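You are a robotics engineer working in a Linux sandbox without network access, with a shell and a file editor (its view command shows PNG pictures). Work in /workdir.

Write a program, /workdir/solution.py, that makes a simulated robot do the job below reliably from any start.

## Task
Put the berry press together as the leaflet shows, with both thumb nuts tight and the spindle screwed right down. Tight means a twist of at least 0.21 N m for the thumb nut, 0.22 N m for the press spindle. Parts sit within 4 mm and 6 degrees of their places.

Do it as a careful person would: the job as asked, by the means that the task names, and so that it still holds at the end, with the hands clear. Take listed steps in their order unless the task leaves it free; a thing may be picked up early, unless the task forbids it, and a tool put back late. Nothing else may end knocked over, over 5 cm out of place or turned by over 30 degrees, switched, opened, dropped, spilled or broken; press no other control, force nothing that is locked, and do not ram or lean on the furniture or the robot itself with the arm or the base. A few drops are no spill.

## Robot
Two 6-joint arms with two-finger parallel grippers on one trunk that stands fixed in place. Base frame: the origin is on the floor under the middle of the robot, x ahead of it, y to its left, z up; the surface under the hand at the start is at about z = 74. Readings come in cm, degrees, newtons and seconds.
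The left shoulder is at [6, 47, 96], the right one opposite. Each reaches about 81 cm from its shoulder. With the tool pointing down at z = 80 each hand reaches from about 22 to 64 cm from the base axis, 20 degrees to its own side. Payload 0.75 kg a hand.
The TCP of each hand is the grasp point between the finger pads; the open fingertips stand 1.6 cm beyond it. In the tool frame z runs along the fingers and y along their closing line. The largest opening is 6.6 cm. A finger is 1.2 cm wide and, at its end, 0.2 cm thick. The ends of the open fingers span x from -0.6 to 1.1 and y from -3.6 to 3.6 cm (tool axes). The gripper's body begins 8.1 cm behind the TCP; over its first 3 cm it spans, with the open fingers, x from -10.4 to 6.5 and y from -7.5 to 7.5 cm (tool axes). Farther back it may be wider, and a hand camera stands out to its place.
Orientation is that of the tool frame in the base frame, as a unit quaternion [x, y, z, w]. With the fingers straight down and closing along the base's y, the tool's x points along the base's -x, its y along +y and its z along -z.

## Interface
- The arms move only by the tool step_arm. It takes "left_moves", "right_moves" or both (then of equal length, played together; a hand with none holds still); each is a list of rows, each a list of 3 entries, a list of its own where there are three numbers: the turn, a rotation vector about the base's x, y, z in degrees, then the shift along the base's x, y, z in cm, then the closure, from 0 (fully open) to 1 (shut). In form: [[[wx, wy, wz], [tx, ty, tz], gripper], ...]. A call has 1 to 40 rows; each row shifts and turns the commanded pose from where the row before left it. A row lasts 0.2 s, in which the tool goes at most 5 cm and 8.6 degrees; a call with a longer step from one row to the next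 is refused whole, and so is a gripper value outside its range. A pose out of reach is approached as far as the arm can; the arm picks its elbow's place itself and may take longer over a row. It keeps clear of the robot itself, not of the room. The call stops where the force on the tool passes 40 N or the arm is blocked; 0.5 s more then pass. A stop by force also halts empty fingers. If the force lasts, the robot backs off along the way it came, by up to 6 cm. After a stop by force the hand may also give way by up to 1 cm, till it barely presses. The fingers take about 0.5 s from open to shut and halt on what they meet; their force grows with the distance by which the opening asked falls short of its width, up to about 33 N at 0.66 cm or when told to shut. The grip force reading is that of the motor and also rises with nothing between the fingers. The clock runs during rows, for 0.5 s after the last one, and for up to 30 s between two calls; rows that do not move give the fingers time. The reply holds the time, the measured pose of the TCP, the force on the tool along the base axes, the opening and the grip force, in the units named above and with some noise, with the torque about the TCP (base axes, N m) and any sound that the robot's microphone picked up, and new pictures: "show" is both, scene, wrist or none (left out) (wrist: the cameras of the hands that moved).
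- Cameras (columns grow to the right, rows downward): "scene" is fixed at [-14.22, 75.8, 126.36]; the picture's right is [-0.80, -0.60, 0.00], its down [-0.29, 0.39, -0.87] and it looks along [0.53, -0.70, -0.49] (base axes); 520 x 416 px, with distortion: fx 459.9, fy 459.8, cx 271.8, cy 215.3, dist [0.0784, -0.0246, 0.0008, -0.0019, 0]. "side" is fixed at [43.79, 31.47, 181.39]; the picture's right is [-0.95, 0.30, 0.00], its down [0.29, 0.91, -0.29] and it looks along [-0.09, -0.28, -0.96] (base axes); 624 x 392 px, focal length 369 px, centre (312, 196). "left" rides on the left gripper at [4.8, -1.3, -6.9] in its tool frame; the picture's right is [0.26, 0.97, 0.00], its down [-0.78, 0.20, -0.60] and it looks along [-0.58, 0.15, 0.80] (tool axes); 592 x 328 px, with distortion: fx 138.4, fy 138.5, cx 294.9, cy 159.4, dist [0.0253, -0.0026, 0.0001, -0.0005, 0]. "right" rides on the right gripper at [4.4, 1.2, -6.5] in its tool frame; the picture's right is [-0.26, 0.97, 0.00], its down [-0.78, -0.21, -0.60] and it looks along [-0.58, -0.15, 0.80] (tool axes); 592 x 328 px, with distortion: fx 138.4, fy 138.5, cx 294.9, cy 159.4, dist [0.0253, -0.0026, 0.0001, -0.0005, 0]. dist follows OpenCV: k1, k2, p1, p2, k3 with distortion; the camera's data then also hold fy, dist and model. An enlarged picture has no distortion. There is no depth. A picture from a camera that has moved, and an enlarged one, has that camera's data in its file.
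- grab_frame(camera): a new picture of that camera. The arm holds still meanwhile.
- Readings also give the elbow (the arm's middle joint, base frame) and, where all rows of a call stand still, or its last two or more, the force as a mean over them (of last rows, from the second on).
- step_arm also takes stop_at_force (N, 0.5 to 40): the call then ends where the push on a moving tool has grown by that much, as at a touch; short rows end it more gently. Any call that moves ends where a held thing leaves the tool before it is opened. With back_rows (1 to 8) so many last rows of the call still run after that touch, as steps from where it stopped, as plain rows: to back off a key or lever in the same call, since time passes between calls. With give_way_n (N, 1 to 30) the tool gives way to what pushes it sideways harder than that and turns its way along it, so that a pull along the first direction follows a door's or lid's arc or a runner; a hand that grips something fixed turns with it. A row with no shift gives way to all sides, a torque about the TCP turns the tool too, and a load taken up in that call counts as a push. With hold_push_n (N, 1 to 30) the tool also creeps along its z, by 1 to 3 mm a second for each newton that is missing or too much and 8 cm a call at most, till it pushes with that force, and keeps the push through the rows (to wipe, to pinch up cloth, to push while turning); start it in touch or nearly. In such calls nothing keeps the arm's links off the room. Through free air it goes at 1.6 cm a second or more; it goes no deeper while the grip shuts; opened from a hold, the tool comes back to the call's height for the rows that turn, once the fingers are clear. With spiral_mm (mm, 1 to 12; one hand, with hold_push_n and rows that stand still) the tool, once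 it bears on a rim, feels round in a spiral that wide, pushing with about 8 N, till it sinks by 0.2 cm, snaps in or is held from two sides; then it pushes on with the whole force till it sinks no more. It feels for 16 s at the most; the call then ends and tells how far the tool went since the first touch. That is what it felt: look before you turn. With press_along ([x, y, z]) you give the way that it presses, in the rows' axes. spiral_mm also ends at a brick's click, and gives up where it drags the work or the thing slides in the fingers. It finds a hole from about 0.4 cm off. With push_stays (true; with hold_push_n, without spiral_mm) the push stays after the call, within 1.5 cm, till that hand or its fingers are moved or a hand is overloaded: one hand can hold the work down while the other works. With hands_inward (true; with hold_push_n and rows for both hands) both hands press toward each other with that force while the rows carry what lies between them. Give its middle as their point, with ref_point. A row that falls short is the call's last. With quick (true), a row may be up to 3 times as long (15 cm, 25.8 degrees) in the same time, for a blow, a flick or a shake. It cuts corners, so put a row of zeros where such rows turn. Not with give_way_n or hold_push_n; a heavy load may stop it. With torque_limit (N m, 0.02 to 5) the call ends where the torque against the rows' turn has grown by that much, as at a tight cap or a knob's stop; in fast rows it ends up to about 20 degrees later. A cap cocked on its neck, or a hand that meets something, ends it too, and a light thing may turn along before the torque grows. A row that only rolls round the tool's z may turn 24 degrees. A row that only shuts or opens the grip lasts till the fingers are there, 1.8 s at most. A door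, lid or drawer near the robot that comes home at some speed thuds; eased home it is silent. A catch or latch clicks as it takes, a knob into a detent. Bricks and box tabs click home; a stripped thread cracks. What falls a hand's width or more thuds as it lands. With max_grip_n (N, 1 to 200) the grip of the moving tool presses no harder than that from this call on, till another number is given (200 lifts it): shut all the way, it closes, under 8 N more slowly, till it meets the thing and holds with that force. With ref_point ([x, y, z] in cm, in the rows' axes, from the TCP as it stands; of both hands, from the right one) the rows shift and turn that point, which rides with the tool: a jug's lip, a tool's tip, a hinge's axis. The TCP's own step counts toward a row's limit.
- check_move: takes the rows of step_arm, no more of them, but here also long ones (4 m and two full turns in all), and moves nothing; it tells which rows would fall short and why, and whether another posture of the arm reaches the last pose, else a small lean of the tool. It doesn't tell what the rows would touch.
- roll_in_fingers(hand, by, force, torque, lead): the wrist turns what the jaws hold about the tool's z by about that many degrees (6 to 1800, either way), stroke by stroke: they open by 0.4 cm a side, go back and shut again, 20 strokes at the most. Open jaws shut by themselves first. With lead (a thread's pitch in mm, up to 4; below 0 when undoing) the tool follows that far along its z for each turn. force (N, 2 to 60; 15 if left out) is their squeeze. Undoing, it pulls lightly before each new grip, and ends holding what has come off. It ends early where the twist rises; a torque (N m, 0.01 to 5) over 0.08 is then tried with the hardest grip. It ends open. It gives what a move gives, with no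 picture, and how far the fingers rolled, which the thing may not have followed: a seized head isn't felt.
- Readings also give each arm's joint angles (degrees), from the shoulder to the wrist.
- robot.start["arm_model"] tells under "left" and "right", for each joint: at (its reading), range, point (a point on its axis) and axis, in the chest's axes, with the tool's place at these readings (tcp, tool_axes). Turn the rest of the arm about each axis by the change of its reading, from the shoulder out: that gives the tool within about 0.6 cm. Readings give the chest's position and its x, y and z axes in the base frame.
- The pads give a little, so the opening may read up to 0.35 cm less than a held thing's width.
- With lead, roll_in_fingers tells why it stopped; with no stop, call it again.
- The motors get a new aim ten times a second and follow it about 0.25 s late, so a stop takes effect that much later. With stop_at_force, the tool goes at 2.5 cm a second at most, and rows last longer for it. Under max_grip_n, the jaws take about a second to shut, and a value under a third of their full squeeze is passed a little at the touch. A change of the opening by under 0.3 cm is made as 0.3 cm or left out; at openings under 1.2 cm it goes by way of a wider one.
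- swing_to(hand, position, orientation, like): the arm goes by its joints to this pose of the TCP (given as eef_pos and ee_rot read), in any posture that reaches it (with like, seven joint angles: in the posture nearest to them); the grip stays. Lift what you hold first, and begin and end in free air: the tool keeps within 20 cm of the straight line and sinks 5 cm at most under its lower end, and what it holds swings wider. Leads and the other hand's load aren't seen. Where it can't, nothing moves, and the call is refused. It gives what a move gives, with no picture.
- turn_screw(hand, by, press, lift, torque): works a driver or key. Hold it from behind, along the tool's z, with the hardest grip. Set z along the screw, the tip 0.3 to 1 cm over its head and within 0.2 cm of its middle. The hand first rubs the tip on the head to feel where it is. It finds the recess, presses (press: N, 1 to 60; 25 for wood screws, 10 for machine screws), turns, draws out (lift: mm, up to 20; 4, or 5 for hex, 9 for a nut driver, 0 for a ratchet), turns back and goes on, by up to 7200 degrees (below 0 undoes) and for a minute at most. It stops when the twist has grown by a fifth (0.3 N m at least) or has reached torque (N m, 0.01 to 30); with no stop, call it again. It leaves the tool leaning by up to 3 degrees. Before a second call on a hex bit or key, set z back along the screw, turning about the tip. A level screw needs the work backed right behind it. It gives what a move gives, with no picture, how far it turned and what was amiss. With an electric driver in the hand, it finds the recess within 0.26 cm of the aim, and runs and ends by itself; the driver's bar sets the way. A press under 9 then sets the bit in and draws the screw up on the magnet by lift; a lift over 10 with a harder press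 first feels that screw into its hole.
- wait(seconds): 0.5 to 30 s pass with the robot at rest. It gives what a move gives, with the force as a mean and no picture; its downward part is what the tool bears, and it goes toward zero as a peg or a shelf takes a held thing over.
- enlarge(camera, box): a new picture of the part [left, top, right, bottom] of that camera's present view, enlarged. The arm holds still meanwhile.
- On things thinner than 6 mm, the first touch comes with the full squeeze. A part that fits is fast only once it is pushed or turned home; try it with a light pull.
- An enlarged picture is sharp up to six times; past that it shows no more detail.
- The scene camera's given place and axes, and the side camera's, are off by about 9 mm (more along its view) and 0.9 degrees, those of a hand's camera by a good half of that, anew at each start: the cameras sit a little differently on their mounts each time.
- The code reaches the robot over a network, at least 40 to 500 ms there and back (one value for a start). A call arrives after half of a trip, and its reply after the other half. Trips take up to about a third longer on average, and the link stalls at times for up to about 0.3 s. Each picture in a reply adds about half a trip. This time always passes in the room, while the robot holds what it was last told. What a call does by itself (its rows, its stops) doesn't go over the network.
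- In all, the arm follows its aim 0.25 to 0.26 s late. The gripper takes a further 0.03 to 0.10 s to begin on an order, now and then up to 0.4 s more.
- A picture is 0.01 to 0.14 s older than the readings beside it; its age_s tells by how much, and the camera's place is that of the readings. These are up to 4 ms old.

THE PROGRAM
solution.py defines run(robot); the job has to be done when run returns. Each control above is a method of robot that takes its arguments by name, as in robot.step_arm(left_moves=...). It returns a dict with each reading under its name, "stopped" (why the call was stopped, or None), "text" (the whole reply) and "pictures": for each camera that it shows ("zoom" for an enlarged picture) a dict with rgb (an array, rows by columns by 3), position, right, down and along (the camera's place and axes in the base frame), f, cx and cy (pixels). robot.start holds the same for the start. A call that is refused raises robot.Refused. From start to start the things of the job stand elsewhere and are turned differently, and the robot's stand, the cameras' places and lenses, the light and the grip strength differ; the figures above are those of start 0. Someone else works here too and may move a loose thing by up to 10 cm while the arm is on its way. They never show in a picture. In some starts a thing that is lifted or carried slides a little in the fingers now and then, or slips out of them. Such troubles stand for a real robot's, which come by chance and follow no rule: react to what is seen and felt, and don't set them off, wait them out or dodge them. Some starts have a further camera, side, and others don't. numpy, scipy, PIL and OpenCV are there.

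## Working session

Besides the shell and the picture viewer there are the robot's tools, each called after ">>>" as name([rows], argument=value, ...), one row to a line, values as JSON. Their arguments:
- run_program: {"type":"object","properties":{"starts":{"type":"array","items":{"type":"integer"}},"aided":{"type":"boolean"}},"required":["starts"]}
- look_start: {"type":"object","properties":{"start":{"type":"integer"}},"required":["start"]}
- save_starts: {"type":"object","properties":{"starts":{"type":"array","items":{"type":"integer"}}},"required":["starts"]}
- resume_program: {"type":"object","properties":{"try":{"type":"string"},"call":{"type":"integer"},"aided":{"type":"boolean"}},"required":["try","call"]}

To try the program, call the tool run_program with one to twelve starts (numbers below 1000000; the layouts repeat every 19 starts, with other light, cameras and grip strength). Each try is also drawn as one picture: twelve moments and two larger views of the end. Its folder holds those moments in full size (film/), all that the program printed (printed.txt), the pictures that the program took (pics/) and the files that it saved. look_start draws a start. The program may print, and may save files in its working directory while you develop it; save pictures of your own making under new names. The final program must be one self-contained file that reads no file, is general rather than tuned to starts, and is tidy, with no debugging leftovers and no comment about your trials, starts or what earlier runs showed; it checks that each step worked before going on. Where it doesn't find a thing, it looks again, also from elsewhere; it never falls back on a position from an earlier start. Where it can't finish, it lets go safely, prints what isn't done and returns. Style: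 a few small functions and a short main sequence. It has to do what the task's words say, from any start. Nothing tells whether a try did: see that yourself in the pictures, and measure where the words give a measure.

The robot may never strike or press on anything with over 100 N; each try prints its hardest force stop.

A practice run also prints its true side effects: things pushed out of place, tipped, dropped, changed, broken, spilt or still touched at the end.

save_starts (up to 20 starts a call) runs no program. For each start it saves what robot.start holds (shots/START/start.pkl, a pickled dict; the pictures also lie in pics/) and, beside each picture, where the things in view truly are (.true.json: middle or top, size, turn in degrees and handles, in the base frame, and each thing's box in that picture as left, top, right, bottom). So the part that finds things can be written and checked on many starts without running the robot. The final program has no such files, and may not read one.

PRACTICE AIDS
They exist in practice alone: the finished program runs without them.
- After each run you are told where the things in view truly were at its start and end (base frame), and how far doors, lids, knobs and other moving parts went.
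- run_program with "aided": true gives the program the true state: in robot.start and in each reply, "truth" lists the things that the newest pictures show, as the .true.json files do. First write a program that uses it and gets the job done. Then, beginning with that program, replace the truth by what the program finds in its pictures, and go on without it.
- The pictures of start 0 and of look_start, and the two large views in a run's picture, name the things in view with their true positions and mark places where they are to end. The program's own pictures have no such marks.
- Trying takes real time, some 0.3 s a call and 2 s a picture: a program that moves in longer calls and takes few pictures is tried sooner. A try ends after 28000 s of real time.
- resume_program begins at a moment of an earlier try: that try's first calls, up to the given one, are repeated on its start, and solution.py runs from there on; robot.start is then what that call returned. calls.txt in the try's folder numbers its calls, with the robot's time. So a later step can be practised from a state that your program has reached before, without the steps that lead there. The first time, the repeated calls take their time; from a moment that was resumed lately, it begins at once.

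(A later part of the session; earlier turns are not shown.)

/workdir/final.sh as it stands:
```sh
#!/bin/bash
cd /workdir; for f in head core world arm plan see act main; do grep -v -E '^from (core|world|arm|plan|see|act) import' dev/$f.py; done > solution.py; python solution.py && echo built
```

```bash
cd /workdir; ./final.sh; cmp solution.py solution_044.py && echo same; cat dev/head.py dev/core.py dev/world.py
```

```text
built
same
"""Puts the berry press together as its leaflet shows.

Every part is found by fitting the edges of its model to the pictures, and the same fit corrects the arms' readings.
The base is drawn within reach, the parts are set in one by one, each checked in its seat, the nuts and the spindle
are turned till the twist stops them, and the base is pushed back. A step that goes wrong is set right and tried again.
"""
import os

os.environ['OMP_NUM_THREADS'] = os.environ['OPENBLAS_NUM_THREADS'] = '1'  # the matrices are too small for threads

from collections import namedtuple

import cv2
import numpy as np
from scipy.linalg import block_diag
from scipy.spatial import cKDTree
from scipy.spatial.transform import Rotation


# ------------------------------------------------------------------ poses (4 x 4; cm and degrees)

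def shift(x=0., y=0., z=0.):
    T = np.eye(4)
    T[:3, 3] = x, y, z
    return T


def motion(steps):
    """Poses from steps: a shift and a rotation vector."""
    steps = np.array(steps, float)
    T = np.tile(np.eye(4), steps.shape[:-1] + (1, 1))
    T[..., :3, :3] = Rotation.from_rotvec(steps[..., 3:], degrees=True).as_matrix()
    T[..., :3, 3] = steps[..., :3]
    return T


def turn(axis, angles):
    """Turns about the x (0), y (1) or z (2) axis."""
    c, s = np.cos(np.radians(angles)), np.sin(np.radians(angles))
    i, j = (axis + 1) % 3, (axis + 2) % 3
    T = np.tile(np.eye(4), np.shape(angles) + (1, 1))
    T[..., i, i], T[..., i, j], T[..., j, i], T[..., j, j] = c, -s, s, c
    return T


def rx(angles): return turn(0, angles)
def ry(angles): return turn(1, angles)
def rz(angles): return turn(2, angles)


inv, norm = np.linalg.inv, np.linalg.norm
UP = np.array([0., 0., 1.])


def unit(v):
    return v / (norm(v, axis=-1, keepdims=True) + 1e-12)


def carry(T, points):
    origin = T[:3, 3] if T.ndim == 2 else T[..., None, :3, 3]
    return np.asarray(points, float) @ np.swapaxes(T[..., :3, :3], -1, -2) + origin


def gap(A, B):
    """The step (world axes) from pose A to pose B."""
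    between = Rotation.from_matrix(B[..., :3, :3] @ np.swapaxes(A[..., :3, :3], -1, -2))
    return np.concatenate([B[..., :3, 3] - A[..., :3, 3], between.as_rotvec(degrees=True)], -1)


def nudge(T, steps):
    """Pose T after steps in world axes."""
    U = motion(steps) @ T
    U[..., :3, 3] = T[..., :3, 3] + np.asarray(steps)[..., :3]
    return U


def lean(T):
    """Angle between a pose's z and the vertical."""
    return np.degrees(np.arccos(np.clip(T[..., 2, 2], -1, 1)))


def heading(T):
    return np.degrees(np.arctan2(T[1, 0] - T[0, 1], T[0, 0] + T[1, 1]))


def grid(*axes):
    return np.stack(np.meshgrid(*axes, indexing='ij'), -1).reshape(-1, len(axes))


def span(half, step):
    n = int(np.ceil(half / step - 1e-9))
    return np.arange(-n, n + 1) * step


def spread(shifts, turns, frame=shift()):
    """Covariance of a step with these deviations along and about a frame's axes."""
    change = gap(shift(), frame @ motion(np.eye(6) / 100) @ inv(frame)).T * 100
    return change * np.r_[np.ones(3) * shifts, np.ones(3) * turns] ** 2 @ change.T


# ------------------------------------------------------------------ shapes

COLOUR = dict(  # of a side, of a top
    oak=((180, 130, 80), (225, 185, 130)), beech=((190, 155, 110), (230, 200, 150)),
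    board=((110, 85, 65), (135, 100, 82)), blue=((45, 60, 75), (90, 112, 138)),
    steel=((65, 68, 70), (215, 215, 215)), brass=((160, 125, 35), (230, 195, 80)),
    table=((88, 112, 94),) * 2, dark=((40, 40, 42),) * 2, hole=((40, 28, 20),) * 2, rod=((100, 88, 80),) * 2,
    bright=((205, 205, 208),) * 2, mirror=((205, 195, 185),) * 2, shade=((50, 58, 68),) * 2)


class Solid:
    """A convex body spanned over a stack of rings of points."""

    def __init__(self, stuff, rings, smooth=False):
        rings = np.asarray(rings, float)
        self.stuff, self.points = stuff, rings.reshape(-1, 3)
        self.centre = self.points.mean(0)
        self.radius = norm(self.points - self.centre, axis=1).max()
        after = np.roll(rings, -1, 1)
        sides = np.cross(after[1:] - rings[:-1], rings[1:] - after[:-1])
        caps = np.cross(rings[[0, -1]], after[[0, -1]]).sum(1)
        normals = unit(np.vstack([sides.reshape(-1, 3), caps]))
        on = np.vstack([rings[:-1].reshape(-1, 3), rings[[0, -1], 0]])
        self.normals = normals * np.sign(((on - self.centre) * normals).sum(1))[:, None]
        self.offsets = (self.normals * on).sum(1)
        m, n = rings.shape[:2]
        face = np.arange((m - 1) * n).reshape(m - 1, n)
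        below, above = np.vstack([np.full(n, face.size), face]), np.vstack([face, np.full(n, face.size + 1)])
        self.a = np.vstack([self.points, rings[:-1].reshape(-1, 3)])
        self.b = np.vstack([after.reshape(-1, 3), rings[1:].reshape(-1, 3)])
        self.faces = np.c_[np.r_[below.ravel(), face.ravel()], np.r_[above.ravel(), np.roll(face, 1, 1).ravel()]]
        self.crease = np.r_[np.ones(m * n, bool), np.full(face.size, not smooth)]


def block(stuff, levels, at=shift()):
    """levels: (half x, half y, z) from the bottom up."""
    return Solid(stuff, carry(at, [[(x, y, z), (-x, y, z), (-x, -y, z), (x, -y, z)] for x, y, z in levels]))


def box(stuff, xs, ys, zs):
    return block(stuff, [(np.ptp(xs) / 2, np.ptp(ys) / 2, z) for z in zs], shift(np.mean(xs), np.mean(ys)))


def lathe(stuff, levels, at=shift(), n=24):
    """levels: (radius, z) from the bottom up."""
    a, k = np.arange(n) * 2 * np.pi / n, 2 / (1 + np.cos(np.pi / n))
    rings = [np.c_[k * r * np.cos(a), k * r * np.sin(a), np.full(n, z)] for r, z in levels]
    return Solid(stuff, carry(at, rings), smooth=True)


def rounded(stuff, x, y, z0, z1, r):
    """A block whose edges are so round that only its outline shows."""
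    corner = np.radians(np.repeat([0, 90, 180, 270], 3) + np.tile([0, 45, 90], 4))
    inner = np.repeat([(1, 1), (-1, 1), (-1, -1), (1, -1)], 3, axis=0) * [x - r, y - r]
    levels = [(0.1, z0), (0.7, z0 + 0.3 * r), (1, z0 + r), (1, z1 - r), (0.7, z1 - 0.3 * r), (0.1, z1)]
    solid = Solid(stuff, [np.c_[inner + k * r * np.c_[np.cos(corner), np.sin(corner)], np.full(12, z)]
                          for k, z in levels])
    solid.crease[:] = False
    return solid


def ring(stuff, profile, n=8):
    """A ring of n straight walls with this cross-section (distance from the axis, z)."""
    t = np.tan(np.pi / n)
    return [Solid(stuff, carry(rz(360 * k / n), [[(r, s * t * r, z) for r, z in profile] for s in (-1, 1)]))
            for k in range(n)]


class Model:
    """Solids that move together, with their edges (from a to b) and a cloud of points along these."""

    def __init__(self, solids):
        self.solids = solids
        self.a, self.b, self.crease = (np.concatenate([getattr(s, k) for s in solids]) for k in ('a', 'b', 'crease'))
        self.normals = np.concatenate([s.normals[s.faces] for s in solids])
        self.centres, self.radii = np.array([s.centre for s in solids]), np.array([s.radius for s in solids])
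        dense = np.vstack([np.linspace(a, b, int(norm(b - a) / 0.4) + 2) for a, b in zip(self.a, self.b)])
        self.cloud = dense[np.unique(np.round(dense / 0.5), axis=0, return_index=True)[1]]
        self.low, self.high = self.a.min(0), self.a.max(0)
        self.middle, self.corners = (self.low + self.high) / 2, grid(*np.c_[self.low, self.high])


def cast(scene, eye, rays):
    """Depth, colour, index and gloss of what each ray from the eye meets first. scene: pairs of model and pose."""
    n = len(rays)
    depth, colour, which, glossy = np.full(n, 1e3), np.zeros((n, 3)), np.full(n, -1), np.zeros(n, bool)
    for index, (model, T) in enumerate(scene):
        origin, ways = carry(inv(T), eye), rays @ T[:3, :3]
        to = model.centres - origin
        near = (to * to).sum(1) - (ways @ to.T) ** 2 < model.radii ** 2
        for k in np.flatnonzero(near.any(0)):
            solid, i = model.solids[k], np.flatnonzero(near[:, k])
            slope = ways[i] @ solid.normals.T
            t = (solid.offsets - solid.normals @ origin) / np.where(slope == 0, 1e-9, slope)
            entries = np.where(slope < 0, t, -1e9)
            entry = entries.max(1)
            hit = (entry < np.where(slope >= 0, t, 1e9).min(1)) & (entry > 0) & (entry < depth[i] - 1e-4)
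            lit = np.clip(solid.normals[entries[hit].argmax(1)] @ T[2, :3], 0, 1) ** 4
            i = i[hit]
            depth[i], colour[i] = entry[hit], np.c_[1 - lit, lit] @ COLOUR[solid.stuff]
            which[i], glossy[i] = index, solid.stuff in ('brass', 'mirror')
    return depth, colour, which, glossy


# ------------------------------------------------------------------ edges in pictures

Edges = namedtuple('Edges', 'thing point along step')


def balance(across):
    """Weights by which edges of each direction count about alike, however long they are."""
    way = np.round(np.arctan2(across[:, 1], across[:, 0]) * 6 / np.pi).astype(int) % 6
    weight = (np.bincount(way)[way] + len(way) / 20 + 2) ** -0.7
    return weight / weight.sum()


class View:
    """A picture without distortion. `read` is the camera's pose as given, `pose` as believed."""

    def __init__(self, picture):
        self.f = np.array([picture['f'], picture.get('fy', picture['f'])])
        self.c = np.array([picture['cx'], picture['cy']]) - 0.5
        rgb = np.ascontiguousarray(picture['rgb'])
        self.size, valid = np.array(rgb.shape[1::-1]), np.ones(rgb.shape[:2], np.uint8)
        if picture.get('dist') is not None:
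            K = np.array([[self.f[0], 0, self.c[0]], [0, self.f[1], self.c[1]], [0, 0, 1]])
            dist = np.array(picture['dist'], float)
            maps = cv2.initUndistortRectifyMap(K, dist, None, K, tuple(self.size), cv2.CV_32FC1)
            rgb = cv2.remap(rgb, *maps, cv2.INTER_CUBIC, borderMode=cv2.BORDER_REPLICATE)
            valid = cv2.remap(valid, *maps, cv2.INTER_NEAREST)
        self.valid = cv2.erode(np.pad(valid, 1), np.ones((7, 7)))
        self.rgb, self.maps = cv2.GaussianBlur(rgb.astype(np.float32), (0, 0), 0.8), {}
        self.read = shift(*picture['position'])
        self.read[:3, :3] = Rotation.from_matrix(np.c_[picture['right'], picture['down'], picture['along']]).as_matrix()
        self.pose = self.read

    def project(self, points):
        p = carry(inv(self.pose), points)
        return p[..., :2] / np.maximum(p[..., 2:], 0.05) * self.f + self.c

    def rays(self, pixels):
        return unit(np.c_[(pixels - self.c) / self.f, np.ones(len(pixels))]) @ self.pose[:3, :3].T

    def inside(self, pixels):
        u, v = np.clip(pixels + 1.5, 0, self.size + 1).astype(int).T
        return self.valid[v, u] > 0

    def colours(self, pixels):
        return cv2.remap(self.rgb, pixels.astype(np.float32), None, cv2.INTER_LINEAR, borderMode=cv2.BORDER_REPLICATE)

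    def frame(self, points, most):
        """The box to enlarge, by `most` times at the most, so that it holds these points."""
        pixels = np.clip(self.project(points), 0, self.size)
        half = self.size / 2 * np.clip(((np.ptp(pixels, axis=0) + 16) / self.size).max(), 1 / most, 1)
        middle = np.clip((pixels.min(0) + pixels.max(0)) / 2, half, self.size - half)
        return np.round(np.r_[middle - half, middle + half]).astype(int).tolist()

    def across(self, point, along):
        """The normals of edges in the picture."""
        return unit(self.project(point + 0.01 * along) - self.project(point))[:, ::-1] * [1, -1]

    def outline(self, scene, wanted, spacing=4):
        """Points on the visible edges of the wanted things, with the step of colour to be expected at each.

        The picture supplies the brightness of what is glossy, and the colour of what lies far behind an edge."""
        eye, found = self.pose[:3, 3], []
        for index in wanted:
            model, T = scene[index]
            front = np.einsum('efk,ek->ef', model.normals, carry(inv(T), eye) - model.a) > 0
            edge = np.where(model.crease, front.any(1), front[:, 0] != front[:, 1])
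            a, b = carry(T, model.a[edge]), carry(T, model.b[edge])
            depth = np.maximum(((a + b) / 2 - eye) @ self.pose[:3, 2], 4)
            length = np.minimum(norm(self.project(a) - self.project(b), axis=1),
                                2 * norm(a - b, axis=1) * self.f[0] / depth)
            total = np.r_[0, np.cumsum(length)]
            marks = np.arange(spacing / 2, total[-1], spacing)
            k = np.searchsorted(total, marks) - 1
            found.append((np.full(len(k), index), a[k] + ((marks - total[k]) / length[k])[:, None] * (b - a)[k],
                          unit(b - a)[k]))
        thing, point, along = (np.concatenate(x) for x in zip(*found))
        keep = self.inside(self.project(point)) & ((point - eye) @ self.pose[:3, 2] > 3.5)
        thing, point, along = thing[keep], point[keep], along[keep]
        pixel, across = self.project(point), self.across(point, along)
        beside = np.vstack([self.rays(pixel + s * across) for s in (-0.05, 0.05, -1.2, 1.2)])
        depth, colour, which, glossy = (x.reshape(4, len(point), *x.shape[1:]) for x in cast(scene, eye, beside))
        distance = norm(point - eye, axis=1)
        aside = np.array([[-1], [1], [-1], [1]]) * np.where(glossy, 1 + 0.15 * self.f[0] / distance, 6)
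        seen = self.colours(pixel + aside[..., None] * across) if len(point) else colour
        colour[glossy] *= np.clip(seen[glossy, :1] / colour[glossy, :1], 0.3, 1.3)
        colour = np.where(((which <= 0) & (depth > distance + 12))[..., None], seen, colour)
        step = colour[1] - colour[0]
        keep = (np.abs(depth[:2].min(0) - distance) < 0.15) & (norm(step, axis=1) > 18)
        keep &= norm(step - colour[3] + colour[2], axis=1) < 0.6 * norm(step, axis=1)
        return Edges(thing[keep], point[keep], along[keep], step[keep])

    def match(self, edges, reach):
        """For each edge point: the normal, how many pixels along it the picture has that edge, and a weight."""
        across = self.across(edges.point, edges.along)
        comb = grid(np.arange(-reach - 2, reach + 3), [-1.3, 0, 1.3])
        pixels = self.project(edges.point)[:, None] + comb @ np.stack([across, across[:, ::-1] * [1, -1]], 1)
        colour = self.colours(pixels).reshape(len(across), -1, 3, 3).mean(2)
        change = np.einsum('ntc,nc->nt', colour[:, 2:] - colour[:, :-2], unit(edges.step))
        strength = 2 * change / (colour[:, 2:] + colour[:, :-2] + 60).mean(2)
        peaks = (change[:, 1:-1] >= change[:, :-2]) & (change[:, 1:-1] > change[:, 2:])
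        worth = np.minimum(strength[:, 1:-1], 0.5) * peaks
        t = np.arange(-reach, reach + 1)
        i, k = np.arange(len(across)), (worth * np.exp(-(t / reach) ** 2)).argmax(1)
        before, peak, after = change[i, k], change[i, k + 1], change[i, k + 2]
        miss = t[k] + np.clip(0.5 * (before - after) / np.minimum(before - 2 * peak + after, -1e-6), -0.5, 0.5)
        return across, miss, np.clip((worth[i, k] - 0.05) / 0.2, 0, 1)
< truncated lines 313-340 >
...8 / np.pi) % 16
        tints = np.round(edges.step / np.abs(edges.step).max(1, keepdims=True))
        keys, key_of = np.unique(np.c_[tints, sectors].astype(int), axis=0, return_inverse=True)
        maps = np.array([self.edge_map(tuple(key[:3]), key[3], scale) for key in keys])
        K = np.diag([*self.f * scale, 1])
        K[:2, 2] = (self.c + 0.5) * scale + 1
        cameras = (K @ (inv(self.pose) @ moves)[:, :3]).astype(np.float32)
        points = np.c_[edges.point, np.ones(len(across))].T.astype(np.float32)
        weights, scores = np.float32(balance(across) / 255), []
        for chunk in np.array_split(cameras, 1 + len(moves) * len(across) // 200000):
            p = chunk @ points
            u, v = (np.clip(p[:, i] / np.maximum(p[:, 2], 0.1), 0, maps.shape[2 - i] - 1).astype(np.int32)
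                    for i in (0, 1))
            scores.append(maps[key_of.ravel(), v, u] @ weights)
        return np.concatenate(scores)
from core import *


# ------------------------------------------------------------------ the press
# The world's frame has its origin on the board, where the middle of the press's base belongs.

BOARD_X, BOARD_Y, TABLE_Z = (-19, 11), (-39, 39), -1.2
RACK = [shift(-7.5 + 7 * i, 17 + 5.5 * j) @ rz(-90) for j in range(4) for i in range(2)]
POST_STANDS = [shift(7.5, 20), shift(7.5, 28)]
HOLDER = shift(5, -33)
RODS = [shift(y=8.6), shift(y=-8.6)]
ROD_TOP, BEAM_TOP = 16.4, 15


def base_solids():
    """The tray with its pockets, the rods on their blocks and the spout."""
    solids = [lathe('shade', [(7.09, 0.3), (7.09, 2.02)], n=32), lathe('blue', [(3.63, 1.9), (3.63, 2.03)])]
    solids += ring('blue', [(6.87, 0.3), (7.19, 0.3), (7.19, 2.51), (6.87, 2.51)], 32)
    solids += ring('steel', [(5.25, 2), (5.76, 2), (5.76, 3.81), (5.37, 3.81), (5.25, 3.56)])
    solids += ring('steel', [(3.33, 2), (3.75, 2), (3.75, 3.56), (3.63, 3.81), (3.33, 3.81)])
    c, s = np.cos(np.pi / 8), np.sin(np.pi / 8)
    wedge = [[(w / s, 0, z), (5.4, (w - 5.4 * s) / c, z), (5.4, (5.4 * s - w) / c, z)]
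             for w, z in ((1.29, 2), (1.29, 3.56), (1.41, 3.81))]
    solids += [Solid('steel', carry(rz(22.5 + 45 * k), wedge)) for k in range(8)]
    for rod in RODS:
        solids += [block('blue', [(2.14, 1.78, 0), (2.14, 1.78, 1.95)], rod),
                   lathe('rod', [(0.39, 1.95), (0.39, 15.05)], rod, 16),
                   lathe('bright', [(0.39, 15.05), (0.39, 16.15), (0.3, ROD_TOP)], rod, 16)]
    return solids + [box('blue', (-9.97, -7.1), (-1.11, 1.11), (1.13, 2.07))]


def rack_solids():
    """The staves' racks and the spindle's holder."""
    return [lathe('oak', [(1.7, 0), (1.7, 3.2)], HOLDER), lathe('hole', [(0.7, 3.1), (0.7, 3.2003)], HOLDER),
            *(block('oak', [(1.3, 1.85, 0), (1.3, 1.85, 1.38)], slot) for slot in RACK),
            *(block('hole', [(0.75, 1.3, 1.3), (0.75, 1.3, 1.3803)], slot) for slot in RACK)]


STANDS = Model(rack_solids())
BOARD = Model([box('board', BOARD_X, BOARD_Y, (TABLE_Z, 0))])
TABLE = Model([box('table', (-150, 150), (-200, 200), (-3, TABLE_Z))])
PLATFORM = Model([box('dark', (-20, 18), (-60, 60), (77.5, 83.5))])  # the robot's own, in its base frame
PLATFORM_EDGE = grid([18], np.arange(-60, 60, 1.), [77.5, 83.5])
GROUND = [(TABLE, shift()), (BOARD, shift()), (STANDS, shift())]


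def floor_at(points):
    """Height of the board or the table under these points."""
    x, y = points[..., 0], points[..., 1]
    return np.where((x > BOARD_X[0]) & (x < BOARD_X[1]) & (np.abs(y) < BOARD_Y[1]), 0, TABLE_Z)


def relief(points, base):
    """Height of what a fallen part can lie on: the floor, a rack, or the base (at this pose) with its pockets."""
    away = norm(points[..., :2] - base[:2, 3], axis=-1)
    on_rack = np.any([(np.abs(points[..., :2] - slot[:2, 3]) < (1.8, 1.25)).all(-1) for slot in RACK], axis=0)
    return np.select([away < 3.3, away < 5.8, away < 7.2, on_rack], [2, 3.8, 2.5, 1.38], floor_at(points))


# ------------------------------------------------------------------ the gripper (tool axes)

PAD_X, TIP_Z, WIDEST = 0.3, 1.65, 6.6
BODY = [((-1.8, 2.3), (-7.5, 7.5), (-10.7, -8.1)), ((-2.9, 3.5), (-5, 5), (-10.7, -9.7)),    # the rail and its plate
        ((2.5, 6.3), (-2.6, 2.6), (-10.8, -6.6)), ((-10.4, 0), (-2.4, 2.4), (-15.5, -8.8)),  # the two cameras
        ((-3, 3), (-3, 3), (-24, -10))]                                                      # the wrist
BODY_MODEL = Model([box('dark', *limits) for limits in BODY])
LIMB = Model([box('dark', (-5, 5), (-4, 4), (-5, 33))])


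def finger(side):
    """Its end, and the rest."""
    sections = [(-0.2, 0.81, 0, 0.115, TIP_Z), (-1.98, 1.9, 0.49, 2.28, -3.52),
                (-2.6, 3.2, 0.6, 2.9, -5), (-2.4, 3, 0.6, 2.9, -8.1)]
    rings = [[(x, side * y, z) for x, y in ((x0, inner), (x1, inner), (x1, outer), (x0, outer))]
             for x0, x1, inner, outer, z in sections]
    return Model([Solid('dark', rings[:2])]), Model([Solid('dark', rings[1:3]), Solid('dark', rings[2:])])


FINGERS = [(finger(side)[piece], side) for piece in (0, 1) for side in (1, -1)]


def gripper_room(points, opening):
    """About how far points (tool axes) are from the gripper; its body counts as 5 mm larger."""
    x, y, z = points[..., 0], np.abs(points[..., 1]), points[..., 2]
    back, out = np.minimum(TIP_Z - z, 6.5), y - opening / 2
    room = np.maximum(np.maximum(np.abs(z + 3.2) - 4.85, np.abs(x - PAD_X) - 0.6 - 0.2 * back - 0.02 * back ** 2),
                      np.maximum(-out, out - 0.2 - 0.38 * back))
    for (x0, x1), (_, y1), (z0, z1) in BODY:
        beside = np.maximum(np.maximum(x0 - x, x - x1), np.maximum(z0 - z, z - z1))
        room = np.minimum(room, np.maximum(beside, y - y1) - 0.5)
    return room


def open_room(points):
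    """How far points are from the board, the table and the leaflet that leans behind them."""
    x, y, z = np.moveaxis(points, -1, 0)
    return np.minimum(z - floor_at(points), 13.5 + 0.55 * z + 2 * np.maximum(-26 - y, 0) - x)


def tool_room(tools, openings, cloud):
    """The least distance from the gripper to its surroundings, for each tool pose."""
    openings, ones = np.broadcast_to(openings, len(tools)), np.ones(len(tools))
    tips = grid([-0.3, 0.9], [-0.5, 0.5], [TIP_Z]) * np.c_[ones, openings + 0.4, ones][:, None]
    room = np.minimum(open_room(carry(tools, tips)).min(1), open_room(carry(tools, BODY_MODEL.a[:, :3])).min(1) - 0.3)
    for i, (tool, opening) in enumerate(zip(tools, openings)):
        if room[i] > 0:
            points = (cloud - tool[:3, 3]) @ tool[:3, :3]
            near = points[(points[:, 2] < 3) & (np.abs(points[:, 1]) < 9)]
            room[i] = gripper_room(near, opening).min(initial=room[i])
    return room


# ------------------------------------------------------------------ the parts

PLAY = 0.8  # the fingers open this much wider than what they take


class Spot:
    """Where a part is let go, on the base or in the world. rise: how far it slides down to get there.

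    turns: the ways in which it may be turned there, if these are more than its look-alikes."""

    def __init__(self, place, rise=0., cost=0., on=None, turns=None):
        self.place, self.rise, self.cost, self.on, self.turns = place, rise, cost, on, turns

    @property
    def pose(self):
        return self.on.pose @ self.place if self.on else self.place


class Kind:
    """A sort of part: its shape, how often it repeats in a turn, how it rests on a flat, and its grasps.

    rests: (turn, cost of putting it down so; None: never).
    holds: (frame whose y is the closing line, width, its distance past the TCP, cost)."""

    def __init__(self, name, weight, solids, repeats, rests, holds):
        self.name, self.weight, self.model, self.round = name, weight, Model(solids), repeats > 2
        inner = [(s.centre + 0.75 * (point - s.centre), s.stuff) for s in solids if s.stuff != 'hole'
                 for point in Model([s]).cloud]
        self.samples, stuffs = map(np.array, zip(*(inner[int(k)] for k in np.linspace(0, len(inner) - 1, 60))))
        self.stuffs, self.stuff_of = np.unique(stuffs, return_inverse=True)
        self.foot = self.model.corners * [0.85, 0.85, 0] * (name in ('hoop', 'beam'))
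        self.turns = rz(np.arange(repeats) * 360 / repeats)
        self.rests = [self.grounded(T) for T, _ in rests]
        self.parks = [(self.grounded(T), cost) for T, cost in rests if cost is not None]
        grasps = [(tool, width, cost) for frame, width, depth, cost in holds
                  for tool in frame @ ry(np.arange(0, 360, 7.5)) @ shift(-PAD_X, 0, -depth)
                  if gripper_room(carry(inv(tool), self.model.cloud), width + 0.3).min() > 0.1]
        self.grasps, self.widths, self.costs = map(np.array, zip(*grasps))

    def grounded(self, T):
        return shift(z=-carry(T, self.model.a)[:, 2].min()) @ T

    def nearest(self, pose, to):
        """Of the poses that look the same as `pose`, the one that is turned most like `to`."""
        if not self.round:
            alike = pose @ self.turns
            return alike[np.einsum('nij,ij->n', alike[:, :3, :3], to[:3, :3]).argmax()]
        return pose @ rz(heading(inv(pose) @ to))


def bore(radius, height, at=shift()):
    return lathe('hole', [(radius, -0.0003), (radius, height + 0.0003)], at, 16)


STAVE = Kind('stave', weight=0.2, repeats=2,
             solids=[block('oak', [(0.7, 1.25, 0), (0.7, 1.25, 6.38)]),
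                     block('oak', [(0.38, 1.25, 6.38), (0.38, 1.25, 7.65), (0.13, 1.05, 8.2)])],
             rests=[(shift(), 2), (rx(90), None), (ry(90), None)],
             holds=[(shift(z=5.6) @ rz(90), 1.4, 0.8, 0), (shift(z=7.2) @ rz(90), 0.76, 1.0, 0.5),
                    (shift(z=5.6), 2.5, 0.8, 0.3), (shift(z=7.0), 2.5, 1.0, 0.6),
                    (shift(z=5.2), 2.5, 1.3, 4), (shift(z=3), 2.5, 1.3, 6), (shift(z=3) @ rz(90), 1.4, 1.0, 6)])
HOOP = Kind('hoop', weight=0.5, repeats=2,
            solids=[*ring('steel', [(4.94, 0), (5.47, 0), (5.47, 1.6), (4.94, 1.6)]),
                    *(box('steel', (s * 5.4, s * 8.07), (-0.68, 0.68), (0, 1.6)) for s in (-1, 1))],
            rests=[(shift(), 0)],
            holds=[(shift(x, 0, 0.95), 1.36, 1.05, 0) for x in (-6.7, 6.7)])
RAM = Kind('ram', weight=0.6, repeats=24,
           solids=[lathe('beech', [(2.85, 0), (3.19, 0.34), (3.19, 1.4)], n=32),
                   lathe('beech', [(1.2, 1.4), (1.2, 9.5)])],
           rests=[(shift(), 0), (ry(102), None)],
           holds=[(shift(z=8.2), 2.4, 0.7, 0), (shift(z=6), 2.4, 0.7, 0.3)])
POST = Kind('post', weight=0.3, repeats=24,
            solids=[lathe('oak', [(1.2, 0), (1.2, 11)]), bore(0.44, 11)],
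            rests=[(shift(), 0), (ry(90), None)],
            holds=[(shift(z=9.5), 2.4, 0.4, 0.3), (shift(z=7.5), 2.4, 0.4, 0), (shift(z=5.5), 2.4, 0.4, 0.1),
                   (shift(z=8), 2.4, 1, 4), (shift(z=4), 2.4, 1, 4)])
BEAM = Kind('beam', weight=4.6, repeats=2,
            solids=[box('blue', (-1.6, 1.6), (-10.2, 10.2), (0, 2)), bore(0.65, 2),
                    *(bore(0.47, 2, rod) for rod in RODS)],
            rests=[(shift(), 0), (ry(90), None)],
            holds=[*((shift(0, y, 1.1) @ rz(90), 3.2, 0.9, (y / 2) ** 2) for y in span(4, 2)),
                   (shift(z=1.5) @ rz(90), 3.2, 1.05, 2),
                   *((shift(x, 0, 1) @ rx(90), 2, 0.9, 0) for x in (-0.7, 0.7))])
NUT = Kind('nut', weight=0.2, repeats=24,
           solids=[lathe('brass', [(0.78, 0), (0.78, 0.5)]), lathe('brass', [(1.42, 0.5), (1.42, 1.6)]),
                   bore(0.4, 1.6)],
           rests=[(shift(), 0), (ry(90), 3), (ry(180), None)],
           holds=[(shift(z=1.05), 2.84, 1.0, 0), (shift(z=0.85), 2.84, 1.2, 6)])
SPINDLE = Kind('spindle', weight=0.5, repeats=2,
               solids=[rounded('beech', 3.2, 0.79, 5.2, 7, 0.33), lathe('mirror', [(1.1, 3.05), (1.1, 5.2)]),
                       lathe('bright', [(0.3, 0), (0.59, 0.68), (0.59, 3.05)], n=16)],
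               rests=[(rx(90), 1)],
               holds=[(shift(z=6.2), 1.5, 0.95, 0), (shift(z=3.6) @ rz(90), 2.2, 0.9, 0.3),
                      *((shift(x, 0, 6.1) @ rx(90), 1.8, 1.1, 1) for x in (-2.5, 2.5))])

# The base is pulled by the outer wall of a pocket, and pushed at its rim with shut, empty fingers.
PULLS = [(rz(way) @ shift(5.45, 0, 3.1) @ ry(tilt) @ rz(flip), 0.6 + tilt / 50, 0.95, tilt / 15)
         for way, tilt, flip in grid([135, 180, 225], [0, 15], [-90, 90])]
PUSHES = [(rz(way) @ shift(8.3, 0, 1.2) @ rz(spin) @ rx(tilt), 0, TIP_Z, 0)
          for way, spin, tilt in grid([130, 138, 145, 215, 222, 230], range(0, 360, 45), [-25, 0, 25])]
BASE = Kind('base', weight=0, repeats=1, solids=base_solids(), rests=[], holds=PULLS + PUSHES)

SEATS = {  # on the base, in the leaflet's order: poses, and how far the part slides down
    STAVE: ([rz(45 * k) @ shift(4.5, 0, 2) for k in range(8)], 1.8),
    HOOP: ([shift(z=8.38)], 1.8),
    RAM: ([shift(z=2)], 8.2),
    POST: ([rod @ shift(z=2) for rod in RODS], ROD_TOP - 2),
    BEAM: ([shift(z=BEAM_TOP - 2)], ROD_TOP - BEAM_TOP + 2),
    NUT: ([rod @ shift(z=ROD_TOP - 0.6) for rod in RODS], 0.6),
    SPINDLE: ([shift(z=BEAM_TOP - 2)], 2)}
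THREADS = {NUT: (0.15, BEAM_TOP), SPINDLE: (0.175, BEAM_TOP - 3)}  # the pitch, and the part's height once tight
ANY_WAY = rz(np.arange(0, 360, 15))
SOCKETS = {STAVE: [Spot(slot, 1.4) for slot in RACK], SPINDLE: [Spot(HOLDER @ shift(z=0.15), 3.05, turns=ANY_WAY)]}


class Part:
    """doubt: the covariance of a step in the part's own axes. stray: the step by which a running fit has moved it.

    seat: its spot in the press, once it is there."""

    def __init__(self, kind, pose, doubt):
        self.kind, self.pose, self.doubt, self.stray, self.seat = kind, pose, 0, np.zeros(6), None
        self.loosen(doubt)

    def loosen(self, doubt):
        told = np.r_[np.ones(5), not self.kind.round]
        self.doubt = (self.doubt + doubt) * np.outer(told, told)

    @property
    def middle(self):
        return carry(self.pose, self.kind.model.middle)

    @property
    def corners(self):
        return carry(self.pose, self.kind.model.corners)

    @property
    def cloud(self):
        return carry(self.pose, self.kind.model.cloud)

    @property
    def as_it_is(self):
        """How it would rest on a flat if it kept its present turn."""
        return self.kind.grounded(shift(*-self.pose[:3, 3]) @ self.pose)

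    @property
    def sunk(self):
        """How deep it would be in the board or the table."""
        return np.sort(floor_at(self.cloud) - self.cloud[:, 2])[-3]

    def strayed_from(self, pose):
        return norm(self.corners - carry(pose, self.kind.model.corners), axis=1).max()

    def depth_in(self, spots):
        """How far the part reaches into one of these spots."""
        feet = [(self.pose[:3, 3] - spot.pose[:3, 3], spot.rise) for spot in spots if lean(self.pose) < 25]
        return max([0] + [rise - z for (x, y, z), rise in feet if np.hypot(x, y) < 1.2])
```

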